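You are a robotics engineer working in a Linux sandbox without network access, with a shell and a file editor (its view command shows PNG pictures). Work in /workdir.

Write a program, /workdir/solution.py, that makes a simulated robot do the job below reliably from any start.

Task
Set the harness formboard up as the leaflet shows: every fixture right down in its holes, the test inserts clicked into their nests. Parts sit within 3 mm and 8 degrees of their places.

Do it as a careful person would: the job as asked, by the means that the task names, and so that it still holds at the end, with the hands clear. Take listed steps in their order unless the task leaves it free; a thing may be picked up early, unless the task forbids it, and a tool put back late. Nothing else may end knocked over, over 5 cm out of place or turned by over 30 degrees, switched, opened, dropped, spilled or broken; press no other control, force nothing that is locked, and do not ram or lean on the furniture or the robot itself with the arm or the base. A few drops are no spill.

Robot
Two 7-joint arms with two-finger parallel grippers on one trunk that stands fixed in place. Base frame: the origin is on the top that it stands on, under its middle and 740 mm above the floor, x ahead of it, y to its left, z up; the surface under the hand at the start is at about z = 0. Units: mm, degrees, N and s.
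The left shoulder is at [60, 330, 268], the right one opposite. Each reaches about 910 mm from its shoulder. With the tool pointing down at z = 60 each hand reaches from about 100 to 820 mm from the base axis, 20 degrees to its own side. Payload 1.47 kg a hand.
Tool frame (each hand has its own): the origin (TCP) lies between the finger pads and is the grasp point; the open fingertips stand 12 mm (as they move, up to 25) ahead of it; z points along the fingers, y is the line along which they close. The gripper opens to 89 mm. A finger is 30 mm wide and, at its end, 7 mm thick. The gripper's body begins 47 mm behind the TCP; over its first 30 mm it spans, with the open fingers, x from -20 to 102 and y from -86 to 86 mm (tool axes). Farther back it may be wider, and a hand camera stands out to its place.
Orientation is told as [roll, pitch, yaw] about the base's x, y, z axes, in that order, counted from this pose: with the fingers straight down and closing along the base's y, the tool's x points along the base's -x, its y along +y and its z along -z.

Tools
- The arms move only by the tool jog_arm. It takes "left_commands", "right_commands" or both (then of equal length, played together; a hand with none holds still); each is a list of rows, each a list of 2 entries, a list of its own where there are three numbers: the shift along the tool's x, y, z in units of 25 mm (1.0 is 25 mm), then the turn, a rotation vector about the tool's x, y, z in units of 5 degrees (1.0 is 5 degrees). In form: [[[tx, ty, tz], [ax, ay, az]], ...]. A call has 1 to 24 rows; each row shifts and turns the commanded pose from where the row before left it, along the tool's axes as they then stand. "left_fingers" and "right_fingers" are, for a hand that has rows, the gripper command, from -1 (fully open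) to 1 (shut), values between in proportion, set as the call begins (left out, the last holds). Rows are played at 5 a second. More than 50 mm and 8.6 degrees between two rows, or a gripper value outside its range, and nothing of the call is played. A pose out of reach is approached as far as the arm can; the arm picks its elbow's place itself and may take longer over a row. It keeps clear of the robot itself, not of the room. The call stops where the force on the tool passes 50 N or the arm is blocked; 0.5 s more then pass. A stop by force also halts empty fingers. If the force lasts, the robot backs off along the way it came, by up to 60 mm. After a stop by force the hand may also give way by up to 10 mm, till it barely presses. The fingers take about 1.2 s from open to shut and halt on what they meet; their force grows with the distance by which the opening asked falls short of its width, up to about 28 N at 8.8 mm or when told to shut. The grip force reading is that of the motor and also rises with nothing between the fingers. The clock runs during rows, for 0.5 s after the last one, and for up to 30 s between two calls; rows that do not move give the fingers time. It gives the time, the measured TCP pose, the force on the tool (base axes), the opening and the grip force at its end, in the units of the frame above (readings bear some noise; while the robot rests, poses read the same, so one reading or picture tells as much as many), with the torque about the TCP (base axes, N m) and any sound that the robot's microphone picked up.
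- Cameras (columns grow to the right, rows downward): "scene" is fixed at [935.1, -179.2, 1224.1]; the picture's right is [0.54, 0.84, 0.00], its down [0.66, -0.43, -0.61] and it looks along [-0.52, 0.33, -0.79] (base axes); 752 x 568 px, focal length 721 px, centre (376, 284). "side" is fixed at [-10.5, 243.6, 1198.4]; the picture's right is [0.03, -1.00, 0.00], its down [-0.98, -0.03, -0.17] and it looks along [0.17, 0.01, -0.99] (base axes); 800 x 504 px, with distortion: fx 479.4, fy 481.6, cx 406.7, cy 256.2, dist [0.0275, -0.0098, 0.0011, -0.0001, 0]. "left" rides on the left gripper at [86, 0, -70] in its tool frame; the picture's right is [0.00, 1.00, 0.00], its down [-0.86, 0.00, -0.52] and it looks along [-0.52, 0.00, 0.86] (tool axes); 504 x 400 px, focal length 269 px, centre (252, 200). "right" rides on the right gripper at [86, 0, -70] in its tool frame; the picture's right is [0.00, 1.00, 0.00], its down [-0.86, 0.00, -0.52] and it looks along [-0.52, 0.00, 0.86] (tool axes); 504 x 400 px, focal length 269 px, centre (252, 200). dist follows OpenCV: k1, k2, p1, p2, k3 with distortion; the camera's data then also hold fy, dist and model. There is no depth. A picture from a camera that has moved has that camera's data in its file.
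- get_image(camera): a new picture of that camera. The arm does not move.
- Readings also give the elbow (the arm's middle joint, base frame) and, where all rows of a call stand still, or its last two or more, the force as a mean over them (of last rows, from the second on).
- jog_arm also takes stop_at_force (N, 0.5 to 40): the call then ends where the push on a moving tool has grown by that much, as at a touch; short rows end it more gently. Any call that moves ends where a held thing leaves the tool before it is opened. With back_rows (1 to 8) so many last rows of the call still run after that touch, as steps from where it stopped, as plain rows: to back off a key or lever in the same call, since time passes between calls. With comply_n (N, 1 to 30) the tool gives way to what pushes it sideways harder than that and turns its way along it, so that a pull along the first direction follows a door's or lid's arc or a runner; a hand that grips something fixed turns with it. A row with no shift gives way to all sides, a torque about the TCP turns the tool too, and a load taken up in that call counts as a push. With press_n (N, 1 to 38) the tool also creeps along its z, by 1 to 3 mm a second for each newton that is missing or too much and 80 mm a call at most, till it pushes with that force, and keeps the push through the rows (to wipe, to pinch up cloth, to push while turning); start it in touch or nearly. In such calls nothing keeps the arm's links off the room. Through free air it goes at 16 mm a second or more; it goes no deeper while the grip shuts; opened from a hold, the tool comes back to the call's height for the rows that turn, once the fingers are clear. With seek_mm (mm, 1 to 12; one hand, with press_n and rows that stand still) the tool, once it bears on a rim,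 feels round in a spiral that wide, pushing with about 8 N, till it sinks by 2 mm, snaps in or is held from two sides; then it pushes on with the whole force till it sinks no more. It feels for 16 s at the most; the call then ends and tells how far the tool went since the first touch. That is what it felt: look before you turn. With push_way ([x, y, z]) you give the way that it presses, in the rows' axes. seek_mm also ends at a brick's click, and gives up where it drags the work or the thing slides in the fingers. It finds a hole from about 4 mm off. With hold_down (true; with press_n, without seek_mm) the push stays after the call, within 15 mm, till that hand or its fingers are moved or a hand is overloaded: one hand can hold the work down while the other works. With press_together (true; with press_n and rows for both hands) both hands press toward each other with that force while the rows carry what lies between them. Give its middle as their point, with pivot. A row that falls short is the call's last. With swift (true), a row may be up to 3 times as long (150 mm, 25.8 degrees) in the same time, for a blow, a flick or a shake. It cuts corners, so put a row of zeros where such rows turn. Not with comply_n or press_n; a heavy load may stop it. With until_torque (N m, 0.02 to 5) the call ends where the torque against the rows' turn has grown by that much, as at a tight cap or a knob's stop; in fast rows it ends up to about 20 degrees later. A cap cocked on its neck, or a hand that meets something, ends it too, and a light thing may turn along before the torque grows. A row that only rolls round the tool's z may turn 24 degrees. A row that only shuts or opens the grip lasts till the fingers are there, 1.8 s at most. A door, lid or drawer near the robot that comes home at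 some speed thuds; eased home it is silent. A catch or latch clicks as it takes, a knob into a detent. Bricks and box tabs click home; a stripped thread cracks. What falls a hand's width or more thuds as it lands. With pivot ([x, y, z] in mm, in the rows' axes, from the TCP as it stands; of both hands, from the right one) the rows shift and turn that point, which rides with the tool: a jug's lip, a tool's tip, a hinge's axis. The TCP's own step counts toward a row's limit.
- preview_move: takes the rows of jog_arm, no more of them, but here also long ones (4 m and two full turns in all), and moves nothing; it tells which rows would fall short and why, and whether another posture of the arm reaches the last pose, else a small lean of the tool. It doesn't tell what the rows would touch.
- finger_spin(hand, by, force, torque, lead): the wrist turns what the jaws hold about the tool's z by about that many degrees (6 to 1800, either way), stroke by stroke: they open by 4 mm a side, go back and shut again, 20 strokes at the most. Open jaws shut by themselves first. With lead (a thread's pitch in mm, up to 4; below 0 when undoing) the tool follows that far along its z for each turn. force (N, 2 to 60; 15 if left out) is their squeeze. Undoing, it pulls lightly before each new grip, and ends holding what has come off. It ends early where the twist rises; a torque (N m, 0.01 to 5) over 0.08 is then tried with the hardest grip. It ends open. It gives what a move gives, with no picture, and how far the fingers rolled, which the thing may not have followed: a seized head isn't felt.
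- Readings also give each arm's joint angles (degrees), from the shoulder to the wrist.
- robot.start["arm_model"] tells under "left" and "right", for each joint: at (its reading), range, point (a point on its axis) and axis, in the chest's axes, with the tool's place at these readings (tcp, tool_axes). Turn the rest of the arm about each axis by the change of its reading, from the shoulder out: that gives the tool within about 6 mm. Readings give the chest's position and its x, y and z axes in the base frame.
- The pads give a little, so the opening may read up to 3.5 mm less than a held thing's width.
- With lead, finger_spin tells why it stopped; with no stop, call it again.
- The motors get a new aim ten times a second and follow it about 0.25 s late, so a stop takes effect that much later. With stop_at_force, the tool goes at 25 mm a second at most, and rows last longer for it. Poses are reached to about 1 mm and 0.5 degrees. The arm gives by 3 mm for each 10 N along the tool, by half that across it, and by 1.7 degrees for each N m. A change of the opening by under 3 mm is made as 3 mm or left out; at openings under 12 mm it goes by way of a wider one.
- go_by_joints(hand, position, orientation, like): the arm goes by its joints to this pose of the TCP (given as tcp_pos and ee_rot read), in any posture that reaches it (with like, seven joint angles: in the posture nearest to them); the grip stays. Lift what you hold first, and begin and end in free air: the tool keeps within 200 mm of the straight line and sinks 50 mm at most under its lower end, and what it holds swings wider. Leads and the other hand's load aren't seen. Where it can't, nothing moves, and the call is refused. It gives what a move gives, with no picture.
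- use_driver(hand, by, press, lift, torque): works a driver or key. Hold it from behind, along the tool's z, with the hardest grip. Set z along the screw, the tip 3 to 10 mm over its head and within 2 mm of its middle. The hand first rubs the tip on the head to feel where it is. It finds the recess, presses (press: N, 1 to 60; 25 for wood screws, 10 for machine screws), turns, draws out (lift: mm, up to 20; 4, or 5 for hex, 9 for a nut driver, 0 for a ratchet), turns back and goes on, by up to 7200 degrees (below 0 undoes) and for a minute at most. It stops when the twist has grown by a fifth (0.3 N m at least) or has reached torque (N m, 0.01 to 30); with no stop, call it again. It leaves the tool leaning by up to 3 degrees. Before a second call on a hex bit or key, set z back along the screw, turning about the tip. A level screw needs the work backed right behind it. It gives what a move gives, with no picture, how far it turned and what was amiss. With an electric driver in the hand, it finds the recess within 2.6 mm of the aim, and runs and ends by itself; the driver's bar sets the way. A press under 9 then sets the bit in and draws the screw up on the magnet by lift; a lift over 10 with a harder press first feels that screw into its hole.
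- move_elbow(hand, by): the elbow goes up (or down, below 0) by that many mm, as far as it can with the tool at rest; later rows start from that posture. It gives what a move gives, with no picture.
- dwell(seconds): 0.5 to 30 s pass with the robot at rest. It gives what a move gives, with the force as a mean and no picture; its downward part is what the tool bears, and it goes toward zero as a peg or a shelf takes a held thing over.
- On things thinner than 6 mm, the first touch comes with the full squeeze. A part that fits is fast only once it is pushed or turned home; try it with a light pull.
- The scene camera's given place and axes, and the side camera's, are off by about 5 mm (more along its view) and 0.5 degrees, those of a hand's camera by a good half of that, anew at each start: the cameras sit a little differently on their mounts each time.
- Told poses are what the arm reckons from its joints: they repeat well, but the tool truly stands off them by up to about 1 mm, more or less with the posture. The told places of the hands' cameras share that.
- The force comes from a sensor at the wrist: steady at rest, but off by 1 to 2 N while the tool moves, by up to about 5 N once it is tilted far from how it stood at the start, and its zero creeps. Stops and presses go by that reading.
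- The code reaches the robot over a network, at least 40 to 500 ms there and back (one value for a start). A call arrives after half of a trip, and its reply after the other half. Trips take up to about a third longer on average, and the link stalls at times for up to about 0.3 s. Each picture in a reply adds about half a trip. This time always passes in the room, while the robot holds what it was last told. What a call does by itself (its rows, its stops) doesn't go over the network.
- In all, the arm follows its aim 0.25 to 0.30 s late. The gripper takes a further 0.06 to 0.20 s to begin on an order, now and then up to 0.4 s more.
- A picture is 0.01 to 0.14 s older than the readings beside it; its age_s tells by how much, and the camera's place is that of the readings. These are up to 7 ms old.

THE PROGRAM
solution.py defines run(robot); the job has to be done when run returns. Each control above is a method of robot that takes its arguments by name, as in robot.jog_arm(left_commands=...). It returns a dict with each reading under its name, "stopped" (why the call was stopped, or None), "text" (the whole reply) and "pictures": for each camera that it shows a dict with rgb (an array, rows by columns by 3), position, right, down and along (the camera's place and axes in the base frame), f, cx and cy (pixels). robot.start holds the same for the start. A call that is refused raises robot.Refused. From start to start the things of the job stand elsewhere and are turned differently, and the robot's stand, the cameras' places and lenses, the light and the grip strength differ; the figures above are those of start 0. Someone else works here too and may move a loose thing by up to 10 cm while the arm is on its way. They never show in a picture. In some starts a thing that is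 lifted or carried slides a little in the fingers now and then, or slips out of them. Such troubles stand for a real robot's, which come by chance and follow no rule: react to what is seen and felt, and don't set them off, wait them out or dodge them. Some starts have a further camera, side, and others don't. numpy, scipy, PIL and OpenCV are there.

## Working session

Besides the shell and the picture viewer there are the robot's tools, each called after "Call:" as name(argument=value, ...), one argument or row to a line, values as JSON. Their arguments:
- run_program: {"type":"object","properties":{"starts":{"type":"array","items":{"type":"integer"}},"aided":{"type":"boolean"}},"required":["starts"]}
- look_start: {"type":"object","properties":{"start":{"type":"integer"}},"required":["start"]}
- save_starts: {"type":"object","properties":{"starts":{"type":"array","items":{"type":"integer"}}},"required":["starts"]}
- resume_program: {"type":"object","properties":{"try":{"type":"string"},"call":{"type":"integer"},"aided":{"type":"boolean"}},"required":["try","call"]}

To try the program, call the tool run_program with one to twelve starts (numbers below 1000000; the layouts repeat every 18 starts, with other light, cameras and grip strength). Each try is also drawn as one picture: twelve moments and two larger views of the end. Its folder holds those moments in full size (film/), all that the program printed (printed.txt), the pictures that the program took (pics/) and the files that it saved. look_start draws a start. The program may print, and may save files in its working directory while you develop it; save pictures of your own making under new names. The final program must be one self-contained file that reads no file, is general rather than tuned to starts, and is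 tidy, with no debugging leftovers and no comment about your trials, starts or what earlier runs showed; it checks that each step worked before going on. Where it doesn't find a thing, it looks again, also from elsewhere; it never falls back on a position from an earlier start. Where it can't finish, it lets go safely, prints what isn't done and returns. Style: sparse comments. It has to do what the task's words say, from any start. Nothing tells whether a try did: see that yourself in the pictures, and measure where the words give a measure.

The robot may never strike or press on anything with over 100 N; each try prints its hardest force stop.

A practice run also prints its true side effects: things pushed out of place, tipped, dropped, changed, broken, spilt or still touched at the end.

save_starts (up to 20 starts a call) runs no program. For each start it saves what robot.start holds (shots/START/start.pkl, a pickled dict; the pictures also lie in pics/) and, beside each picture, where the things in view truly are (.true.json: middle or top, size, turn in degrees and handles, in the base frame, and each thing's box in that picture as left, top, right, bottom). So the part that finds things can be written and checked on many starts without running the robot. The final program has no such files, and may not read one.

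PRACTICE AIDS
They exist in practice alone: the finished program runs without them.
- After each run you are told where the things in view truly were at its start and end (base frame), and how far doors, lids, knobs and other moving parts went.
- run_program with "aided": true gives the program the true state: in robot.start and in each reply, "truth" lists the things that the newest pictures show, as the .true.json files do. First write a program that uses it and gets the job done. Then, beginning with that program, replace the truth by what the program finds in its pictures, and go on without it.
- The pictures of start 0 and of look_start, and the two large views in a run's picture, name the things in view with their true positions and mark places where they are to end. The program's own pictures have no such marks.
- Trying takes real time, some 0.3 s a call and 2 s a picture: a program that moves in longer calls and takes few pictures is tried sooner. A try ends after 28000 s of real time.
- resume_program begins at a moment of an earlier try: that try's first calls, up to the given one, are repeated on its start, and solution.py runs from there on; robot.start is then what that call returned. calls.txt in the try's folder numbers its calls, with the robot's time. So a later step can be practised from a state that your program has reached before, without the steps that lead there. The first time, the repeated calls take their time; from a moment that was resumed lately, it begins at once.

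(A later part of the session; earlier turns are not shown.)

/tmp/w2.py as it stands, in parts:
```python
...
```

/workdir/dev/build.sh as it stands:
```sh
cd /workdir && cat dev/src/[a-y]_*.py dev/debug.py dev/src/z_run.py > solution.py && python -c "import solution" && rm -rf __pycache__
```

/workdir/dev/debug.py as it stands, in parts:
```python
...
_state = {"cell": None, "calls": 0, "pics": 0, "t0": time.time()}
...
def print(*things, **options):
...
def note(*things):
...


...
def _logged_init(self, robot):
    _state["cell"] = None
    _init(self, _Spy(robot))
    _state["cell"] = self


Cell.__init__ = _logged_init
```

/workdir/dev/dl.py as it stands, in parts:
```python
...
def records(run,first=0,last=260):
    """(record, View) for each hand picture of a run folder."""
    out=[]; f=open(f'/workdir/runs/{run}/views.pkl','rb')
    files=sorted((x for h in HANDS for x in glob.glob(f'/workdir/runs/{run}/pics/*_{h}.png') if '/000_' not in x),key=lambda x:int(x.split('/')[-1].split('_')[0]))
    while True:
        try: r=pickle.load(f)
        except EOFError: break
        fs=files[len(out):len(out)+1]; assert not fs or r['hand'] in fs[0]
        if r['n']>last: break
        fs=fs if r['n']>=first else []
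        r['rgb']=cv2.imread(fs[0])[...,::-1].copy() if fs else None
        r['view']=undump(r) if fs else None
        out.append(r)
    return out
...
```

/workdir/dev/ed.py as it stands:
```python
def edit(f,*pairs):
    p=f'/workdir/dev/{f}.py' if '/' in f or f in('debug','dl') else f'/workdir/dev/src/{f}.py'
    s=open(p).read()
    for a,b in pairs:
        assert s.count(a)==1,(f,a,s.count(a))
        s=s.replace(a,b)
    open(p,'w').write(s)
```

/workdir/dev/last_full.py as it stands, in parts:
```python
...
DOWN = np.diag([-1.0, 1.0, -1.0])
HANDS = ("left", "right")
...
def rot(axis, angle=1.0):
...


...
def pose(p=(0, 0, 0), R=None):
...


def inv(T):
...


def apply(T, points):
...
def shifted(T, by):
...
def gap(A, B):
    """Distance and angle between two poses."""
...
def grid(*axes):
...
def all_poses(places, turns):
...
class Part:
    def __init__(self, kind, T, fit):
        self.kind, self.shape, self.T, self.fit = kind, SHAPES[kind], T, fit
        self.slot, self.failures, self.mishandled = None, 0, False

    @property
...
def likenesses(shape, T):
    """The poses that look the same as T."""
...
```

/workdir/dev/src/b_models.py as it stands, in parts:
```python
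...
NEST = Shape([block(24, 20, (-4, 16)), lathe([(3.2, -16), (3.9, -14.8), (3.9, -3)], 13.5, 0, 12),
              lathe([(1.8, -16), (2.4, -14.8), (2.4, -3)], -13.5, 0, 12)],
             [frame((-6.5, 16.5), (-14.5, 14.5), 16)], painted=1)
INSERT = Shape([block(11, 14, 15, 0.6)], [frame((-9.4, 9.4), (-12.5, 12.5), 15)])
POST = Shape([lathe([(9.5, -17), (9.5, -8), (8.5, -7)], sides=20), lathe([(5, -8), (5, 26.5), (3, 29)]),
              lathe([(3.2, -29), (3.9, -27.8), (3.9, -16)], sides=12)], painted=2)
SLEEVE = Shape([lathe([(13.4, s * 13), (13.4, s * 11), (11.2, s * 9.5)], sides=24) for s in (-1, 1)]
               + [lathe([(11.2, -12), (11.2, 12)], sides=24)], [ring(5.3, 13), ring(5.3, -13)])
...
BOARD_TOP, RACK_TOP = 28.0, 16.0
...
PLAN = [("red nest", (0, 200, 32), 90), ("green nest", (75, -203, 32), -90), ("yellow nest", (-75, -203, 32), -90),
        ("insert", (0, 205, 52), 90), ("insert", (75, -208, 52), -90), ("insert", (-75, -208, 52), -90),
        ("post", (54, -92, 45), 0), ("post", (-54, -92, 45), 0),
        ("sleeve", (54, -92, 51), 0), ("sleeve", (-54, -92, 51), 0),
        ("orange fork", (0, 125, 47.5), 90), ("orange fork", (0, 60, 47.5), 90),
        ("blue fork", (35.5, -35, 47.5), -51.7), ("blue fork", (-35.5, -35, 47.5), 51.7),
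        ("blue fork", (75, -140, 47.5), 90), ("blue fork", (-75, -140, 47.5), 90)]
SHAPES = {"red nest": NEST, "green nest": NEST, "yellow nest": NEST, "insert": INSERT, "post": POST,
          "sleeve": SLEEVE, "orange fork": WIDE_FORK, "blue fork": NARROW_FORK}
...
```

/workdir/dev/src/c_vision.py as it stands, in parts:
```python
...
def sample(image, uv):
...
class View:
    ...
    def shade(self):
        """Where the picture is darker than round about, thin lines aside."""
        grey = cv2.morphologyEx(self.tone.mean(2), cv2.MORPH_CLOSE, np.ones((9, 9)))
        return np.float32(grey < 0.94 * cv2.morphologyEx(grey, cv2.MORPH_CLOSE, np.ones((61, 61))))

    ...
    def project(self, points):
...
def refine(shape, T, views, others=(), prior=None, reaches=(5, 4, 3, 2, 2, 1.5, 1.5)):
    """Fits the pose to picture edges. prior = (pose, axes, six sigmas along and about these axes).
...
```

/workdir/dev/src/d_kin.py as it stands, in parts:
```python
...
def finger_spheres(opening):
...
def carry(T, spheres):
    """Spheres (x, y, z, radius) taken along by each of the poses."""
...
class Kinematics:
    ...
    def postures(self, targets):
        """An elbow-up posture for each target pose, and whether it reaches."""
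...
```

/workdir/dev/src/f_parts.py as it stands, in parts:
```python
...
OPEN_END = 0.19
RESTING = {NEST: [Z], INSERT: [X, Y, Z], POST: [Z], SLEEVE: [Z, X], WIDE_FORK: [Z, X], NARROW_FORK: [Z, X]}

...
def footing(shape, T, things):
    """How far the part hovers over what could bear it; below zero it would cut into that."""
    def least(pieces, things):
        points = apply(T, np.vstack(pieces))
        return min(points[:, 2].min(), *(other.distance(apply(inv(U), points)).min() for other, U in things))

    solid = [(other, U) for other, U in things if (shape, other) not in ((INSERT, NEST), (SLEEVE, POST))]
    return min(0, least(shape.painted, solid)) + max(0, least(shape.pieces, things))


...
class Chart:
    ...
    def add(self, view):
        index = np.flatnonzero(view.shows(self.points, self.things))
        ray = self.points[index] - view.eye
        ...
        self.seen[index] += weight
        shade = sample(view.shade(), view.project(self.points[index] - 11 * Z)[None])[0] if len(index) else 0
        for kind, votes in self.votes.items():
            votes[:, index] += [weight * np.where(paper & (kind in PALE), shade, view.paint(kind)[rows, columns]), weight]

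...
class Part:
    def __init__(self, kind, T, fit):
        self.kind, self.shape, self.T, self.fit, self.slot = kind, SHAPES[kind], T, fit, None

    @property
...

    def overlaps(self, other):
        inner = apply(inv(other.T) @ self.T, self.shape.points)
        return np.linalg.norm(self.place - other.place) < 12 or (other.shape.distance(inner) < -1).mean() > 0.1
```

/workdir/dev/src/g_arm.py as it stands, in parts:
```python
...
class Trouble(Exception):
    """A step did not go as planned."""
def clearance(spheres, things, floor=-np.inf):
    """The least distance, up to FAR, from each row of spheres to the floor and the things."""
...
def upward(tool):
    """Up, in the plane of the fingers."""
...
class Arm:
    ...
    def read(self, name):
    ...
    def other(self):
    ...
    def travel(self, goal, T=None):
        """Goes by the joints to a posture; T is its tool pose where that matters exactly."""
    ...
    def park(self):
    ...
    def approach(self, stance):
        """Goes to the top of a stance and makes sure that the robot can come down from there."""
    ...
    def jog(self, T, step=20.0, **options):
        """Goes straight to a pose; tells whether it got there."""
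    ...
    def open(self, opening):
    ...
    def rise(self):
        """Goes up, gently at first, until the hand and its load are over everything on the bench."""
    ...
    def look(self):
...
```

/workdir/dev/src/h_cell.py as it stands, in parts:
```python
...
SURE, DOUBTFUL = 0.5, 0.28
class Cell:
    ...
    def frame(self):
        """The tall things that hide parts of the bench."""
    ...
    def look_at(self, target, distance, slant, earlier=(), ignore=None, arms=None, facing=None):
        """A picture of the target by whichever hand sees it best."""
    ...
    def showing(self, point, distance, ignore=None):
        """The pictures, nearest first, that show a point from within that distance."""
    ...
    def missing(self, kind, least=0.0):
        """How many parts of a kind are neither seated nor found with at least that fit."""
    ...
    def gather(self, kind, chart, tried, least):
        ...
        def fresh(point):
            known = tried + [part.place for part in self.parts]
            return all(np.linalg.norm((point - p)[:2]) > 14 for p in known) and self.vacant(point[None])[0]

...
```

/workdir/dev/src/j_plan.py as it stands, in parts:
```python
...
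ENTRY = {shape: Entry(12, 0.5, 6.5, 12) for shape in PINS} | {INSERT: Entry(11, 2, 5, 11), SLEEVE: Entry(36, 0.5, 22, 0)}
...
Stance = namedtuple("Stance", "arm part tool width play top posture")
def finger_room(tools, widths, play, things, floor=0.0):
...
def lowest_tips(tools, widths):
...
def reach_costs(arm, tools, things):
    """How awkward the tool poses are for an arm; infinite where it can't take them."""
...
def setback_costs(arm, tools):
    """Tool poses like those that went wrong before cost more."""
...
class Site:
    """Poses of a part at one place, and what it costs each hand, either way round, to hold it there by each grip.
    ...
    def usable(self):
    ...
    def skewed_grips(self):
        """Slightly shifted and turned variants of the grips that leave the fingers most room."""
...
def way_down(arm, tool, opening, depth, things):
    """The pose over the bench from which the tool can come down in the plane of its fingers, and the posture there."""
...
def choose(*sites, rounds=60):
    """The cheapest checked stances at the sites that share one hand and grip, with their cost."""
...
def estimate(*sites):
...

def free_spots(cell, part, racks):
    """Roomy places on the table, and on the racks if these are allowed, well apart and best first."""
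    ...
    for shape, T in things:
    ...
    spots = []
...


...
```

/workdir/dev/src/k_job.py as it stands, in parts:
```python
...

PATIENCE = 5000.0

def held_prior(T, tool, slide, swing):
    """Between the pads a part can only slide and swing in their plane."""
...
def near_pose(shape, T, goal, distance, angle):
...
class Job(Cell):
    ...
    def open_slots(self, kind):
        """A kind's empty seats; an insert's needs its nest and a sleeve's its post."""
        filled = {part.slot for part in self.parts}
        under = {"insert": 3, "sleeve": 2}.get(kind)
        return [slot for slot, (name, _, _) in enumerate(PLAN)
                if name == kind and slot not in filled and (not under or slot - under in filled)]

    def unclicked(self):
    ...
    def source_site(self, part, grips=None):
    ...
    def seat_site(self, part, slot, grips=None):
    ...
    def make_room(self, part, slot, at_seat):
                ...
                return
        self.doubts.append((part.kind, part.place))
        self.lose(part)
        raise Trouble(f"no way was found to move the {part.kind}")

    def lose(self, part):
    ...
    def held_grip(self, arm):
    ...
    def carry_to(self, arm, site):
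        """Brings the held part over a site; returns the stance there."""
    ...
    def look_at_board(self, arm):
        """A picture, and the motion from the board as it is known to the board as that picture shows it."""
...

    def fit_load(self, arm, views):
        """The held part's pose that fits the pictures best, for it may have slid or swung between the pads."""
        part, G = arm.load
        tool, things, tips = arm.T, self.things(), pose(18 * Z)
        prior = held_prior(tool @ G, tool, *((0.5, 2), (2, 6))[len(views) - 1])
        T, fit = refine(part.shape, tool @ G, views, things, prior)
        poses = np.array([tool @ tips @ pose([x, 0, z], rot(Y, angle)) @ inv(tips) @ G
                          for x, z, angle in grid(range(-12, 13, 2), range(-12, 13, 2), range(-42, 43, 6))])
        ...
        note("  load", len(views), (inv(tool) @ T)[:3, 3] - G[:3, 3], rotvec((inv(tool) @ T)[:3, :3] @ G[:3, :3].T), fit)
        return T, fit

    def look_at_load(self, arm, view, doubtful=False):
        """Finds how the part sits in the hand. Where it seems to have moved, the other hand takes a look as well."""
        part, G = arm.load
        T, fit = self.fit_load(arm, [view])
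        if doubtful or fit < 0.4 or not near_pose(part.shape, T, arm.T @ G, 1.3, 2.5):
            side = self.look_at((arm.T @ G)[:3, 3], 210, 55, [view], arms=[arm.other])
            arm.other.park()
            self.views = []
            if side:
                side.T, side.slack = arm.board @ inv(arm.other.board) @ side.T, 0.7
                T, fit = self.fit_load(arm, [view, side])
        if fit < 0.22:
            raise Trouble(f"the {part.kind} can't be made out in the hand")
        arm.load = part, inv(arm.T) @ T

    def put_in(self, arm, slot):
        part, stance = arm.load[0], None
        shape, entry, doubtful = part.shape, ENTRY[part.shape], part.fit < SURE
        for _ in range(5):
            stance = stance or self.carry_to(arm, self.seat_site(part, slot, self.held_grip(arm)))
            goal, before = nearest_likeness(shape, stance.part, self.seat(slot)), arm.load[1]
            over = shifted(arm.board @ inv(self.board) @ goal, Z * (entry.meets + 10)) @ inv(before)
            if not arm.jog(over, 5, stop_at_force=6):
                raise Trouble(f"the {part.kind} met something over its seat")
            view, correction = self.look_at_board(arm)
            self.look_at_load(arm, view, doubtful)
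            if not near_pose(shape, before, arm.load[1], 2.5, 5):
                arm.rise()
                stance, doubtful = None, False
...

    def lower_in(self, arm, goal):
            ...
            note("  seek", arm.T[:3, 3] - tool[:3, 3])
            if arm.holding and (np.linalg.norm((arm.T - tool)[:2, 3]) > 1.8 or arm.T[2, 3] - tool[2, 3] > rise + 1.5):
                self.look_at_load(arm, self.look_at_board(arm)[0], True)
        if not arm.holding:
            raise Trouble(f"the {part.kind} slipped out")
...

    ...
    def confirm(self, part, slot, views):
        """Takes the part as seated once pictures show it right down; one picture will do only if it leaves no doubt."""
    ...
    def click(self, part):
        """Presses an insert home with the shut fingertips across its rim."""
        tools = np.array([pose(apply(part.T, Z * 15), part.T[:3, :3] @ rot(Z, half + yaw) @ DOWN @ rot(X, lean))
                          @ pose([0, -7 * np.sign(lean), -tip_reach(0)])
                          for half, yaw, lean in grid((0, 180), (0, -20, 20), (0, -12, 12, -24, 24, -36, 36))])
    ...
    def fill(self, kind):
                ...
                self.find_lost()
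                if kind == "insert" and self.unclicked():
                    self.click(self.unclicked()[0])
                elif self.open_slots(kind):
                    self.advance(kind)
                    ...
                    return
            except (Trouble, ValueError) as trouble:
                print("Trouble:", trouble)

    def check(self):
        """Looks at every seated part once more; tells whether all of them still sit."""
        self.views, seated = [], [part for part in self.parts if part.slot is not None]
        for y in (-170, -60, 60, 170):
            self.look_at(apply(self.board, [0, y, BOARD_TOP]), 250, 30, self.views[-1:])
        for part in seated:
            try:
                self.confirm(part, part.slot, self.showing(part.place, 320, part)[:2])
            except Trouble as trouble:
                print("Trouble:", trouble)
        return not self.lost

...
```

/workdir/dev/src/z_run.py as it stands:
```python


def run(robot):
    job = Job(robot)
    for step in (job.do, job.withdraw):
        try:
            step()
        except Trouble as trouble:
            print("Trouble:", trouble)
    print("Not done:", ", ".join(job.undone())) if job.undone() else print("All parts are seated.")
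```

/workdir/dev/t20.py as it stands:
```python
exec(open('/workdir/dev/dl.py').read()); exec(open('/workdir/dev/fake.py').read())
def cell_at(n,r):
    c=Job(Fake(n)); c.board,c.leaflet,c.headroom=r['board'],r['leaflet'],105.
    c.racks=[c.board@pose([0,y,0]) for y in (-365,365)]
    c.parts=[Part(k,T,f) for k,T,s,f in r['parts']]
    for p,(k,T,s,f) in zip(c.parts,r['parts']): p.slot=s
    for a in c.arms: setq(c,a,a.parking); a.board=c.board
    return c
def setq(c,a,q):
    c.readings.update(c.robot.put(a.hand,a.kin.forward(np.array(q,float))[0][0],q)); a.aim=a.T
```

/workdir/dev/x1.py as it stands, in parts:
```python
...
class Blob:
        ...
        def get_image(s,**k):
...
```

```bash
cd /workdir
python - <<'E'
exec(open('/workdir/dev/ed.py').read())
edit('f_parts',
('''RESTING = {''','''MATES = ((INSERT, NEST), (SLEEVE, POST))
RESTING = {'''),
('''if (shape, other) not in ((INSERT, NEST), (SLEEVE, POST))]''','''if (shape, other) not in MATES]'''),
('''        shade = sample(view.shade(), view.project(self.points[index] - 11 * Z)[None])[0] if len(index) else 0
''','''        shade = view.shade()[tuple(np.clip(view.project(self.points[index] - 11 * Z), 0, view.size - 1).astype(int).T[::-1])]
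'''),
('''    def overlaps(self, other):
        inner = apply(inv(other.T) @ self.T, self.shape.points)
''','''    def overlaps(self, other):
        if (self.shape, other.shape) in MATES or (other.shape, self.shape) in MATES:
            return False
        inner = apply(inv(other.T) @ self.T, self.shape.points)
'''))
edit('c_vision',('''        return np.float32(grey < 0.94 * cv2.morphologyEx(grey, cv2.MORPH_CLOSE, np.ones((61, 61))))''','''        return grey < 0.94 * cv2.morphologyEx(grey, cv2.MORPH_CLOSE, np.ones((61, 61)))'''))
edit('h_cell',('''            known = tried + [part.place for part in self.parts]
''','''            known = tried + [part.place for part in self.parts if (SHAPES[kind], part.shape) not in MATES]
'''))
edit('k_job',
('''    def fit_load(self, arm, views):
        """The held part's pose that fits the pictures best, for it may have slid or swung between the pads."""
        part, G = arm.load
        tool, things, tips = arm.T, self.things(), pose(18 * Z)
        prior = held_prior(tool @ G, tool, *((0.5, 2), (2, 6))[len(views) - 1])
        T, fit = refine(part.shape, tool @ G, views, things, prior)
        poses''','''    def fit_load(self, arm, views):
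        """The held part's pose and fit: near where it was gripped, and anywhere it may have slid or swung to."""
        part, G = arm.load
        tool, things, tips = arm.T, self.things(), pose(18 * Z)
        prior = held_prior(tool @ G, tool, *((0.5, 2), (2, 6))[len(views) - 1])
        T, fit = near = refine(part.shape, tool @ G, views, things, prior)
        poses'''),
('''fit)
        return T, fit

    def look_at_load(self, arm, view, doubtful=False):
        """Finds how the part sits in the hand. Where it seems to have moved, the other hand takes a look as well."""
        part, G = arm.load
        T, fit = self.fit_load(arm, [view])
        if doubtful or fit < 0.4 or not near_pose(part.shape, T, arm.T @ G, 1.3, 2.5):
            side = self.look_at((arm.T @ G)[:3, 3], 210, 55, [view], arms=[arm.other])
            arm.other.park()
            self.views = []
            if side:
                side.T, side.slack = arm.board @ inv(arm.other.board) @ side.T, 0.7
                T, fit = self.fit_load(arm, [view, side])
        if fit < 0.22:
            raise Trouble(f"the {part.kind} can't be made out in the hand")
        arm.load = part, inv(arm.T) @ T

    def put_in(self, arm, slot):
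        part, stance = arm.load[0], None
        shape, entry, doubtful = part.shape, ENTRY[part.shape], part.fit < SURE
        for _ in range(5):
            stance = stance or self.carry_to(arm, self.seat_site(part, slot, self.held_grip(arm)))
''','''fit)
        return near, (T, fit)

    def look_at_load(self, arm, view, doubtful=False):
        """Finds how the part sits in the hand; tells whether that is certain.

        The hand's own camera judges a swing poorly, so the other hand takes a look if there seems to be one."""
        part, G = arm.load
        (T, fit), (U, _) = self.fit_load(arm, [view])
        certain = fit > 0.4 and near_pose(part.shape, U, T, 2.5, 5)
        if doubtful or not certain or not near_pose(part.shape, U, arm.T @ G, 1.3, 2.5):
            side = self.look_at((arm.T @ G)[:3, 3], 210, 55, [view], arms=[arm.other])
            arm.other.park()
            self.views = []
            if side:
                side.T, side.slack = arm.board @ inv(arm.other.board) @ side.T, 0.7
                certain, (T, fit) = True, self.fit_load(arm, [view, side])[1]
        if certain and fit < 0.22:
            raise Trouble(f"the {part.kind} can't be made out in the hand")
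        arm.load = part, inv(arm.T) @ T
        return certain

    def show_load(self, arm):
        """Takes the held part to where the other hand's camera can see it."""
        tools = np.array([pose([400, -40 * arm.kin.side, 200], rot(Z, yaw) @ arm.T[:3, :3]) for yaw in range(0, 360, 20)])
        q = arm.kin.postures(tools)[0]
        arm.rise()
        arm.travel(q[(reach_costs(arm, tools, self.things()) + np.abs(q - arm.q).max(1) / 200).argmin()])
        self.look_at_load(arm, arm.look(), True)

    def put_in(self, arm, slot):
        part, stance = arm.load[0], None
        shape, entry, doubtful = part.shape, ENTRY[part.shape], part.fit < SURE
        for _ in range(5):
            stance = stance or self.carry_to(arm, self.seat_site(part, slot, self.held_grip(arm)))
'''),
('''                raise Trouble(f"the {part.kind} met something over its seat")
            view, correction = self.look_at_board(arm)
            self.look_at_load(arm, view, doubtful)
            if not near_pose(shape, before, arm.load[1], 2.5, 5):
''','''                self.lost += [Part(kind, goal, 0) for kind in SHAPES if self.missing(kind, SURE) > 0]
                raise Trouble(f"the {part.kind} met something over its seat")
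            view, correction = self.look_at_board(arm)
            if not self.look_at_load(arm, view, doubtful) and doubtful:
                self.show_load(arm)
            if gap(arm.T, over)[0] > 5 or not near_pose(shape, before, arm.load[1], 2.5, 5):
'''),
('''            if arm.holding and (np.linalg.norm((arm.T - tool)[:2, 3]) > 1.8 or arm.T[2, 3] - tool[2, 3] > rise + 1.5):
                self.look_at_load(arm, self.look_at_board(arm)[0], True)
''','''            strayed = np.linalg.norm((arm.T - tool)[:2, 3]) > 1.8 or arm.T[2, 3] - tool[2, 3] > rise + 1.5
            if arm.holding and strayed and not self.look_at_load(arm, self.look_at_board(arm)[0], True):
                return False
'''),
('''        self.doubts.append((part.kind, part.place))
        self.lose(part)
        raise Trouble(f"no way was found to move the {part.kind}")
''','''        if at_seat or part.fit < SURE or not self.nudge(part):
            self.doubts.append((part.kind, part.place))
            self.lose(part)
            raise Trouble(f"no way was found to move the {part.kind}")

    def nudge(self, part):
        """Pushes a part out of a tight place; tells whether there was a way to do so."""
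        things = self.things(part)
        for arm, tool, stroke in pushes(self, part)[:60]:
            way = way_down(arm, shifted(tool, stroke), 0, 0, things) and way_down(arm, tool, 0, 0, self.things())
            if way:
                note("nudge", part.kind, arm.hand, tool[:3, 3], tool[:3, 2], stroke)
                arm.open(0)
                arm.approach(Stance(arm, part.T, tool, 0, 0, *way))
                arm.setbacks.append((tool, 2))
                if arm.jog(shifted(tool, upward(tool) * 25), 5, stop_at_force=8) and arm.jog(tool, 3, stop_at_force=4):
                    arm.jog(shifted(tool, stroke), 3, stop_at_force=5)
                    part.T = shifted(part.T, 0.9 * (arm.T - tool)[:3, 3])
                    arm.jog(shifted(arm.aim, -0.2 * stroke), 3, stop_at_force=5)
                arm.rise()
                self.views = []
                self.lose(part)
                return True
        return False
'''),
('''        self.views, seated = [], [part for part in self.parts if part.slot is not None]
        for y in (-170, -60, 60, 170):
            self.look_at(apply(self.board, [0, y, BOARD_TOP]), 250, 30, self.views[-1:])
        for part in seated:
            try:
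                self.confirm(part, part.slot, self.showing(part.place, 320, part)[:2])
''','''        self.views, seated = [], [part for part in self.parts if part.slot is not None]
        for y in (-170, -60, 60, 170):
            self.look_at(apply(self.board, [0, y, BOARD_TOP]), 250, 30, self.views[-1:])
        for part in sorted(seated, key=lambda part: -part.slot):
            try:
                if not any(BEARERS.get(other.slot) == part.slot for other in self.parts):
                    self.confirm(part, part.slot, self.showing(part.place, 320, part)[:2])
'''),
('''"""Looks at every seated part once more; tells whether all of them still sit."""''','''"""Looks at the seated parts once more, but for those under another; tells whether all of them still sit."""'''),
('''        filled = {part.slot for part in self.parts}
        under = {"insert": 3, "sleeve": 2}.get(kind)
        return [slot for slot, (name, _, _) in enumerate(PLAN)
                if name == kind and slot not in filled and (not under or slot - under in filled)]
''','''        filled = {part.slot for part in self.parts}
        return [slot for slot, (name, _, _) in enumerate(PLAN)
                if name == kind and slot not in filled and (slot not in BEARERS or BEARERS[slot] in filled)]
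'''),
('''except (Trouble, ValueError) as trouble:''','''except (Trouble, ValueError, cv2.error) as trouble:'''))
edit('b_models',('''SHAPES = {"red nest"''','''BEARERS = {3: 0, 4: 1, 5: 2, 8: 6, 9: 7}
SHAPES = {"red nest"'''))
edit('j_plan',('''def free_spots(''','''def pushes(cell, part, length=35):
    """Ways, best first, to push a part along with shut fingertips to where it can be gripped: arm, tool pose and stroke."""
    things, points, options = cell.things(part), apply(part.T, part.shape.points), []
    floor, body = points[:, 2].min(), np.c_[points, np.zeros(len(points))]
    leans = grid(range(0, 360, 90), range(-45, 46, 15), range(-30, 31, 15))
    for heading in range(0, 360, 20):
        way = rot(Z, heading) @ X
        path = body[points[:, 2] > floor + 3] + np.linspace(0, length, 5)[:, None, None] * [*way, 0]
        room = clearance(path, things + cell.frame())
        if room.min() < np.clip(room[0], 0, 2.5) - 0.4:
            continue
        tools = all_poses([(0, 0, 0)], [rot(Z, heading + yaw) @ rot(Y, pitch) @ rot(X, roll) @ DOWN for yaw, pitch, roll in leans])
        tools[:, 2, 3] = floor + 2.5 - lowest_tips(tools, 0)
        for tool, spheres in zip(tools, carry(tools, finger_spheres(0))):
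            tool[:2, 3] = (part.place - spheres[spheres[:, 2] < floor + 10, :3].mean(0))[:2]
            low = spheres[spheres[:, 2] - spheres[:, 3] < points[:, 2].max() + 2]
            tool[:3, 3] -= way * (4 + (low @ [*way, 1]).max() + tool[:3, 3] @ way - (points @ way).min())
        stroke, cost = way * (length + 4), np.abs(leans[:, 1:]).sum(1) / 60 + (leans[:, 0] % 180 == 0) - room[-1] / 10
        free = np.min([finger_room(shifted(tools, stroke * s), np.zeros(len(tools)), 0, things) for s in (0, 0.5, 1)], 0) > 2
        if free.any():
            cost += min(12, estimate(Site(cell, part.shape, likenesses(part.shape, shifted(part.T, way * length)), things)))
            for arm in cell.arms:
                reach = np.maximum(*(reach_costs(arm, shifted(tools[free], stroke * s), things) for s in (0, 1)))
                total = cost[free] + reach + setback_costs(arm, tools[free])
                options += [(c, arm, tool, stroke) for c, tool in zip(total, tools[free]) if np.isfinite(c)]
    return [option[1:] for option in sorted(options, key=lambda option: option[0])]


def free_spots('''))
E
cat >> /tmp/w2.py <<'E'
    t=time.time(); s2=c.source_site(part,s.skewed_grips()); print('skewed',s2.room.max(),s2.usable.sum(),choose(s2)[0],time.time()-t)
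    t=time.time(); P=pushes(c,part); print(len(P),time.time()-t)
    k=0
    for i,(arm,tool_,stroke) in enumerate(P[:200]):
        w=way_down(arm, shifted(tool_, stroke), 0, 0, c.things(part)) and way_down(arm, tool_, 0, 0, c.things())
        if w:
            print(i,arm.hand,tool_[:3,3],tool_[:3,2],tool_[:3,1],stroke); k+=1
            if k>3: break
    print(time.time()-t)
E
python /tmp/w2.py | grep -v "^    \[\|^ \["
```

```text
29 103 orange fork [[  0.    -0.91  -0.42 178.56]
 width 16 2408 tested 0 best room -inf room ok 0 usable [[0, 0], [0, 0]]
 width 38 3300 tested 414 best room 0.6 room ok 0 usable [[0, 0], [0, 0]]
 width 63 673 tested 36 best room 2.4 room ok 11 usable [[0, 0], [0, 0]]
inf
skewed 5.13727873157228 0 inf 0.3185586929321289
88 1.3114910125732422
0 left [192.28 404.34  31.04] [-0.49 -0.09 -0.87] [ 0.17 -0.98  0.  ] [-6.77 38.41  0.  ]
1 left [187.03 505.27  30.79] [-0.29 -0.21 -0.93] [ 0.1   0.96 -0.25] [ -6.77 -38.41   0.  ]
2 left [187.92 507.71  27.77] [-0.04 -0.25 -0.97] [ 0.17  0.95 -0.26] [ -6.77 -38.41   0.  ]
3 left [187.92 507.71  27.77] [-0.04 -0.25 -0.97] [-0.17 -0.95  0.26] [ -6.77 -38.41   0.  ]
1.5154495239257812
32 236 orange fork [[ -0.28  -0.    -0.96  28.92]
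 width 16 2408 tested 1150 best room 32.5 room ok 1150 usable [[0, 0], [0, 0]]
 width 38 3300 tested 0 best room -inf room ok 0 usable [[0, 0], [0, 0]]
 width 63 673 tested 181 best room 6.8 room ok 181 usable [[2, 0], [2, 0]]
inf
skewed 32.51183295350832 0 inf 0.2961876392364502
195 4.866269111633301
71 left [-71.77 -95.35  31.25] [-0.62  0.24 -0.75] [-0.73 -0.53  0.43] [36.65 13.34  0.  ]
72 left [-14.76 -86.11  27.03] [-0.17  0.47 -0.87] [-0.3   0.81  0.5 ] [36.65 13.34  0.  ]
73 left [-14.76 -86.11  27.03] [-0.17  0.47 -0.87] [ 0.3  -0.81 -0.5 ] [36.65 13.34  0.  ]
95 left [ -69.97 -100.3    30.46] [-0.68  0.4  -0.61] [ 0.69  0.63 -0.35] [36.65 13.34  0.  ]
11.659725904464722
```

```bash
cd /workdir && python - <<'E'
exec(open('/workdir/dev/ed.py').read())
edit('k_job',('pushes(self, part)[:60]','pushes(self, part)'),
('''                if kind == "insert" and self.unclicked():
                    self.click(self.unclicked()[0])
''','''                proud = [part for part in self.unclicked() if part.kind == kind and part.presses < 3]
                if proud:
                    self.click(proud[0])
'''),
('''        """Presses an insert home with the shut fingertips across its rim."""
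''','''        """Presses an insert home with the shut fingertips across its rim."""
        part.presses += 1
'''),('PATIENCE = 5000.0','PATIENCE = 4400.0'))
edit('f_parts',('''        self.kind, self.shape, self.T, self.fit, self.slot = kind, SHAPES[kind], T, fit, None
''','''        self.kind, self.shape, self.T, self.fit = kind, SHAPES[kind], T, fit
        self.slot, self.presses = None, 0
'''))
E
sh dev/build.sh; python -c "import solution"; grep -n "^35[0-2]\|^ *35[0-2]" runs/018_start28/calls.txt | head; head -3 runs/018_start28/calls.txt; wc -l runs/018_start28/calls.txt; tail -1 runs/018_start28/log.txt | cut -c1-50
```

```text
350:350 737.4 s jog_arm
351:351 738.8 s dwell
352:352 740.9 s jog_arm
1 1.4 s jog_arm
2 2.6 s jog_arm
3 5.4 s go_by_joints
2577 runs/018_start28/calls.txt
[c2423 p358 t5076 w4288] PRINT Not done: insert, i
```

```bash
cd /workdir && grep "c350 " runs/018_start28/log.txt | tail -1 | cut -c1-60; sed -n 335,362p runs/018_start28/calls.txt | tr '\n' ';'; echo; grep " 269[0-9]\.\| 270[0-5]\." runs/018_start32/calls.txt | tr '\n' ';'; echo; grep "c737 " runs/018_start29/log.txt | tail -1 | cut -c1-60; sed -n 752,770p runs/018_start29/calls.txt | tr '\n' ';'
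```

```text
[c350 p64 t757 w928] inspect insert [ 350.09 -457.35   55.07
335 710.9 s jog_arm;336 712.3 s dwell;337 712.7 s get_image;338 715.2 s jog_arm;339 716.7 s jog_arm;340 720.8 s go_by_joints;341 723.4 s go_by_joints;342 726.1 s go_by_joints;343 726.5 s preview_move;344 728.8 s jog_arm;345 730.1 s dwell;346 730.5 s get_image;347 732.1 s jog_arm;348 733.2 s jog_arm;349 736.1 s jog_arm;350 737.4 s jog_arm;351 738.8 s dwell;352 740.9 s jog_arm;353 742.0 s jog_arm;354 743.4 s dwell;355 743.7 s get_image;356 747.2 s go_by_joints;357 750.0 s go_by_joints;358 751.4 s dwell;359 751.8 s get_image;360 755.5 s go_by_joints;361 756.9 s dwell;362 757.3 s get_image;
1358 2690.5 s jog_arm;1359 2692.1 s jog_arm;1360 2693.9 s jog_arm;1361 2694.7 s jog_arm;1362 2696.5 s jog_arm;1363 2698.2 s jog_arm;1364 2701.0 s dwell;1365 2702.9 s go_by_joints;1366 2704.3 s dwell;1367 2704.5 s get_image;
[c737 p103 t1568 w1751] TROUBLE no way was found to move the
752 1545.5 s jog_arm;753 1546.6 s jog_arm;754 1547.6 s jog_arm;755 1549.6 s jog_arm;756 1559.8 s jog_arm;757 1561.3 s jog_arm;758 1562.6 s dwell;759 1564.4 s jog_arm;760 1566.2 s jog_arm;761 1567.5 s dwell;762 1567.8 s get_image;763 1571.0 s go_by_joints;764 1572.3 s dwell;765 1572.6 s get_image;766 1575.3 s go_by_joints;767 1576.9 s go_by_joints;768 1578.5 s go_by_joints;769 1580.1 s go_by_joints;770 1582.2 s go_by_joints;
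```

Call:
resume_program(
  try="018_start28",
  call=361,
)

```text
start 28: the program crashed; ended at 757 s after 0 calls; force stops 0; side effects: none; picture: runs/019_start28/film.png
truly, at the start (base frame, mm): orange routing fork middle [434.0, 160.0, 8.0], turned -29.0 degrees; orange routing fork middle [181.0, 11.0, 32.0], turned -2.0 degrees; blue routing fork middle [267.0, 4.0, 21.0], turned 95.0 degrees; blue routing fork middle [3.0, 145.0, 32.0], turned 75.0 degrees; blue routing fork middle [379.0, 267.0, 32.0], turned -157.0 degrees; blue routing fork middle [450.0, 10.0, 32.0], turned -14.0 degrees; corner post middle [343.0, 6.0, 21.0], turned -78.0 degrees; corner sleeve middle [267.0, -645.0, 29.0], turned 92.0 degrees; corner post middle [5.0, -95.0, 29.0], turned -34.0 degrees; corner sleeve middle [394.0, -512.0, 13.0], turned -116.0 degrees; red connector nest middle [300.0, -575.0, 20.0], turned -90.0 degrees; green connector nest middle [190.0, -575.0, 20.0], turned -90.0 degrees; yellow connector nest middle [245.0, -575.0, 20.0], turned -90.0 degrees; test insert middle [425.0, -699.0, 14.0], turned -14.0 degrees; test insert middle [195.0, -730.0, 11.0], turned -59.0 degrees; test insert middle [278.0, -728.0, 11.0], turned 151.0 degrees
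truly, at the end (base frame, mm): orange routing fork middle [434.0, 160.0, 8.0], turned -29.0 degrees; orange routing fork middle [181.0, 11.0, 32.0], turned -2.0 degrees; blue routing fork middle [267.0, 4.0, 21.0], turned 95.0 degrees; blue routing fork middle [3.0, 145.0, 32.0], turned 75.0 degrees; blue routing fork middle [379.0, 267.0, 32.0], turned -157.0 degrees; blue routing fork middle [450.0, 10.0, 32.0], turned -14.0 degrees; corner post middle [343.0, 6.0, 21.0], turned -78.0 degrees; corner sleeve middle [267.0, -645.0, 29.0], turned 92.0 degrees; corner post middle [5.0, -95.0, 29.0], turned -34.0 degrees; corner sleeve middle [394.0, -512.0, 13.0], turned -116.0 degrees; red connector nest middle [275.0, -50.0, 32.0], turned 90.0 degrees; green connector nest middle [350.0, -453.0, 32.0], turned -90.0 degrees; yellow connector nest middle [200.0, -453.0, 32.0], turned -90.0 degrees; test insert middle [275.0, -45.0, 52.0], turned -90.0 degrees; test insert middle [195.0, -730.0, 11.0], turned -59.0 degrees; test insert middle [350.0, -456.0, 55.0], turned -90.0 degrees
Traceback (most recent call last):
  File "solution.py", line 2188, in run
    job = Job(robot)
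  File "solution.py", line 1663, in __init__
    super().__init__(robot)
    ~~~~~~~~~~~~~~~~^^^^^^^
  File "solution.py", line 2180, in _logged_init
    _init(self, _Spy(robot))
    ~~~~~^^^^^^^^^^^^^^^^^^^
  File "solution.py", line 1136, in __init__
    self.arms = [Arm(self, hand) for hand in HANDS]
                 ~~~^^^^^^^^^^^^
  File "solution.py", line 888, in __init__
    self.mount = inv(self.T) @ camera_pose(start["pictures"][hand])
                                           ~~~~~~~~~~~~~~~~~^^^^^^
KeyError: 'left'
```

```bash
cd /workdir && python - <<'E'
exec(open('/workdir/dev/ed.py').read())
edit('debug',('''    _state["cell"] = None
''','''    _state["cell"] = None
    if "left" not in robot.start.get("pictures", {}):
        robot.start["pictures"] = {hand: robot.get_image(camera=hand)["pictures"][hand] for hand in HANDS}
        open("resumed.txt", "w").write("1")
'''))
edit('dl',('''    while True:
        try: r=''','''    if glob.glob(f'/workdir/runs/{run}/resumed.txt'): files=files[2:]
    while True:
        try: r='''))
E
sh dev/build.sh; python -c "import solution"
```

```text
(no output)
```

Call:
resume_program(
  try="018_start28",
  call=361,
)

```text
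start 28: the program ran to its end; ended at 2670 s after 939 calls; force stops 0; side effects: none; picture: runs/020_start28/film.png
truly, at the start (base frame, mm): orange routing fork middle [434.0, 160.0, 8.0], turned -29.0 degrees; orange routing fork middle [181.0, 11.0, 32.0], turned -2.0 degrees; blue routing fork middle [267.0, 4.0, 21.0], turned 95.0 degrees; blue routing fork middle [3.0, 145.0, 32.0], turned 75.0 degrees; blue routing fork middle [379.0, 267.0, 32.0], turned -157.0 degrees; blue routing fork middle [450.0, 10.0, 32.0], turned -14.0 degrees; corner post middle [343.0, 6.0, 21.0], turned -78.0 degrees; corner sleeve middle [267.0, -645.0, 29.0], turned 92.0 degrees; corner post middle [5.0, -95.0, 29.0], turned -34.0 degrees; corner sleeve middle [394.0, -512.0, 13.0], turned -116.0 degrees; red connector nest middle [300.0, -575.0, 20.0], turned -90.0 degrees; green connector nest middle [190.0, -575.0, 20.0], turned -90.0 degrees; yellow connector nest middle [245.0, -575.0, 20.0], turned -90.0 degrees; test insert middle [425.0, -699.0, 14.0], turned -14.0 degrees; test insert middle [195.0, -730.0, 11.0], turned -59.0 degrees; test insert middle [278.0, -728.0, 11.0], turned 151.0 degrees
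truly, at the end (base frame, mm): orange routing fork middle [275.0, -190.0, 48.0], turned -90.0 degrees; orange routing fork middle [275.0, -125.0, 48.0], turned 90.0 degrees; blue routing fork middle [200.0, -390.0, 48.0], turned -90.0 degrees; blue routing fork middle [350.0, -390.0, 48.0], turned 90.0 degrees; blue routing fork middle [311.0, -285.0, 48.0], turned 129.0 degrees; blue routing fork middle [240.0, -285.0, 48.0], turned 52.0 degrees; corner post middle [330.0, -342.0, 45.0], turned -167.0 degrees; corner sleeve middle [330.0, -343.0, 51.0], turned 90.0 degrees; corner post middle [222.0, -342.0, 45.0], turned 45.0 degrees; corner sleeve middle [222.0, -341.0, 51.0], turned -59.0 degrees; red connector nest middle [275.0, -49.0, 32.0], turned 90.0 degrees; green connector nest middle [350.0, -453.0, 32.0], turned -90.0 degrees; yellow connector nest middle [200.0, -453.0, 32.0], turned -89.0 degrees; test insert middle [275.0, -44.0, 52.0], turned -90.0 degrees; test insert middle [350.0, -458.0, 52.0], turned -90.0 degrees; test insert middle [200.0, -458.0, 52.0], turned -89.0 degrees
Not done: insert
```

```bash
cd /workdir; grep -v "   board\|   + \|grasp\|mount" runs/020_start28/log.txt | sed -E 's/ t[0-9]+ w[0-9]+\]/]/; s/  +/ /g' | cut -c1-150 | sed -n 1,95p
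```

```text
[c20 p3] furniture [ 273.38 -251.69 0.01] 0.86 [ 600.44 -272.79 0.01] 0.85
[c111 p26] inspect orange fork [181.74 11.61 33.89] -> [180.57 10.25 32.05] 0.68 2
[c117 p28] inspect orange fork [433.72 160.78 8.22] -> [433.8 160. 8.47] 0.58 2
[c124 p30] inspect yellow nest [ 200.48 -453.29 31.79] -> [ 200.58 -452.62 31.95] 0.81 2
[c124 p30] inspect red nest [275.43 -49.48 31.22] -> [275.21 -50.03 31.07] 0.66 2
[c127 p31] inspect green nest [ 348.44 -461.01 41.76] -> [ 349.09 -453.04 30.79] 0.42 3
[c127 p31] inspect blue fork [378.86 267.35 31.74] -> [379.06 267.36 31.67] 0.74 2
[c131 p32] inspect blue fork [449.78 10.58 31.68] -> [449.96 10.39 31.72] 0.73 2
[c139 p34] inspect blue fork [ 2.99 145.26 32.04] -> [ 3.38 145.49 31.83] 0.72 2
[c142 p35] inspect blue fork [266.87 4.98 22.7 ] -> [266.79 3.9 21.7 ] 0.58 2
[c149 p37] inspect insert [ 194.99 -728.76 13.22] -> [ 194.71 -730.04 12.47] 0.84 2
[c152 p38] mouth [0.43, None, 0.07, 0.04]
[c152 p38] inspect insert [280.87 -45.4 49.33] -> [275.19 -44.56 52.16] 0.71 3
[c152 p38] mouth [0.56, None, None, None]
[c158 p40] inspect insert [ 357.01 -465.33 41.92] -> [ 349.79 -456.12 53.85] 0.68 2
[c161 p41] mouth [0.41, None, None, None]
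[c172 p43] inspect post [ 5.25 -95.53 29.35] -> [ 5.24 -94.67 29.05] 0.61 2
[c175 p44] inspect post [343.04 6.63 20.92] -> [343.21 6.52 20.99] 0.62 2
[c175 p44] inspect sleeve [ 267.11 -645.08 30.3 ] -> [ 267.08 -645.06 30.29] 0.73 3
[c175 p44] inspect sleeve [ 394.12 -512.07 14.47] -> [ 394.07 -512.06 14.47] 0.58 3
[c242 p59] sits red nest 1 [0.12 0.13 0.11] 1.43 0.72
[c245 p60] sits green nest 1 [-0.25 0.25 0.11] 3.19 0.75
[c248 p61] sits yellow nest 1 [-0.43 -0.01 -1.28] 0.89 0.84
[c251 p62] sits insert 1 [ 0.1 -0.01 -2.67] 2.85 0.75
[c254 p63] sits insert 2 [ 0.54 -0.24 -1.16] 2.12 0.69
[c266 p64] press 20 0.25 [-0.33 0.95 0.15] [-5.4 -5.8 19.3]
[c267 p64] press 30 0.25 [-0.33 0.95 0.15] [ -8.3 -10. 29.4]
[c268 p64] press 38 0.25 [-0.23 1.05 0.05] [-10.5 -12.9 36.9]
[c272 p65] sits insert 1 [ 0.21 -0.11 0.33] 2.37 0.68
[c275 p66] sits insert 2 [ 0.54 -0.06 -0.13] 1.23 0.71
[c275 p66] TROUBLE the insert did not click
[c283 p67] press 20 -0.01 [ 0.67 0.76 -0.11] [-6. -8.1 20.5]
[c284 p67] press 30 -0.01 [ 0.67 0.86 -0.11] [ -8.8 -11.9 30.1]
[c285 p67] press 38 -0.01 [ 0.67 0.86 -0.21] [-10.7 -12.8 36.7]
[c289 p68] sits insert 1 [0.1 0.25 0.73] 0.72 0.74
[c292 p69] sits insert 2 [ 0.5 -0.15 -0.98] 2.47 0.71
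[c292 p69] TROUBLE the insert did not click
[c303 p70] press 20 -0.57 [ 0.31 0.08 -0.77] [-5.9 -6.4 19.2]
[c304 p70] press 30 -0.57 [ 0.41 0.08 -0.87] [-10. -10.6 32. ]
[c305 p70] press 38 -0.57 [ 0.41 0.08 -0.87] [-11.8 -12.4 37.5]
[c310 p71] sits insert 1 [ 0.14 0.13 -2.2 ] 3.5 0.71
[c314 p72] sits insert 2 [ 0.44 -0.38 -0.73] 2.66 0.72
[c314 p72] TROUBLE the insert did not click
[c314 p72] plan insert [ 350.09 -455.97 53.94] [-0.83 -0.02 0.56] slot 5 cost 2.1
[c319 p73] pick insert right 28 6.0 tilt 26 seen [ 0.15 0.28 -0.04] 1.8 0.79 0.86 
[c331 p74] load 1 [-0.32 0.32 0.24] [-0.43 -1.05 0.67] 0.77
[c336 p74] lower [ 0.59 -0.49 12.99] False height 9.69 rise 2.0 [-0.3 -0.2 0.4]
[c337 p74] seek [ 0.39 -0.39 0.59]
[c337 p74] in [0.15 0.07 0.86] 1.05
[c343 p75] sits insert 1 [-0.06 -0.04 -0.8 ] 3.04 0.72
[c347 p76] sits insert 2 [-0.32 -0.38 -0.37] 2.23 0.73
[c359 p77] press 20 0.08 [ 1.1 -0.67 -0.52] [-5.9 4.2 20.3]
[c360 p77] * jog_arm stopped: None heard: snap
[c360 p77] press 30 0.08 [ 0.4 -0.77 -1.42] [-9.5 6.6 29.1]
[c363 p77] plan insert [ 194.47 -729.74 11.35] [1. 0. 0.] slot 4 cost inf
[c363 p77] station [205. 140.64 31.3 ] [0. 0. 1.] 3.43
[c369 p78] pick insert right 28 6.0 tilt 45 seen [0.06 0.02 0.29] 0.2 0.76 0.98 
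[c377 p78] REFUSED go_by_joints it found no way there; nothing moved {'hand': 'right', 'position': [386.0, -741.0, 221.0], 'orientation': [10.0, 30.0,
[c385 p79] load 1 [-3.96 0.15 3.54] [ 0.23 -5.41 -0.18] 0.77
[c399 p80] load 2 [-1.1 -0.14 1.43] [ 0.21 1.65 -0.66] 0.68
[c401 p80] down [0.32 0.82 0.61] [0.2 0. 1. ]
[c411 p82] inspect insert [205.4 141.49 31.8 ] -> [206.06 142.54 31.08] 0.68 2
[c411 p82] mouth [0.53, None, None, 0.04]
[c411 p82] plan insert [206.06 142.68 31.16] [-0. 0. 1.] slot 4 cost 0.8
[c416 p83] pick insert right 22 6.0 tilt 0 seen [0.12 0.06 0.14] 0.7 0.77 0.52 
[c427 p84] load 1 [0.24 0.04 0.18] [-0.49 -0.32 0.7 ] 0.71
[c429 p84] lower [ 0.18 -0.05 13.45] True height 2.15 rise 2.0 [-0.1 -0.1 0.6]
[c429 p84] in [-0.12 -0.19 2.15] 0.27
[c435 p85] sits insert 1 [ 0.29 0. -0.73] 2.35 0.71
[c438 p86] sits insert 2 [ 0.53 0.06 -0.3 ] 2.22 0.72
[c446 p87] press 20 1.4 [ 2.24 -0.86 1.3 ] [-4.6 3. 20.2]
[c447 p87] * jog_arm stopped: None heard: snap
[c447 p87] press 30 1.4 [ 1.74 -0.56 0.2 ] [-9.2 5. 29. ]
[c450 p87] plan post [ 5.25 -94.72 29.01] [-0. 0. 1.] slot 7 cost 0.9
[c459 p88] pick post left 10 6.0 tilt 15 seen [0.01 0.43 0.11] 0.4 0.73 0.49 
[c471 p89] load 1 [ 0.6 -0.29 0.66] [-0.63 -0.99 0.14] 0.71
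[c475 p89] lower [-0.34 -0.29 14.32] True height 1.72 rise 0.5 [ 0.5 0.2 -0.1]
[c475 p89] in [-0.09 -0.26 1.71] 0.14
[c481 p90] sits post 1 [-0.03 -0.56 -0.34] 1.42 0.68
[c481 p90] plan post [343.21 6.52 20.99] [-0.08 0.77 0.64] slot 6 cost 2.1
[c493 p91] pick post right 10 6.0 tilt 20 seen [0.12 0.13 0.05] 1.1 0.58 0.92 
[c498 p91] * jog_arm stopped: stopped in row 5 (right hand): the held thing left the tool; the commanded pose is now the measured one heard: None
[c500 p91] TROUBLE the post did not come up
[c513 p95] inspect post [343.02 4.97 25.11] -> [342.65 3.78 21.32] 0.63 2
[c513 p95] plan post [342.65 3.78 21.32] [-0.01 0.73 0.69] slot 6 cost 2.2
[c517 p96] pick post right 10 6.0 tilt 32 seen [0.34 0.18 0.05] 0.2 0.54 0.9 
[c527 p97] load 1 [-0.25 -0.13 -0.16] [-0.51 -0.17 0.12] 0.65
[c529 p97] lower [ 0.23 0.25 14.8 ] False height 10.4 rise 0.5 [-0.7 -0.6 0.5]
[c530 p97] seek [-1.37 -2.25 -0.3 ]
[c532 p98] load 1 [-3.91 0.04 11.73] [ 0.91 36.26 -0.6 ] 0.63
[c542 p99] load 2 [ 0.59 -0.3 -0.37] [ 0.36 4.36 -0.12] 0.57
[c542 p99] in [-0.91 -1.27 0.03] 5.07
[c547 p100] sits post 1 [-0.2 -1.65 -0.3 ] 5.65 0.44
[c550 p101] sits post 2 [-0.28 -1.28 0.4 ] 0.81 0.53
[c550 p101] plan sleeve [ 267.25 -644.96 29.51] [ 0. -0. 1.] slot 8 cost 1.3
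```

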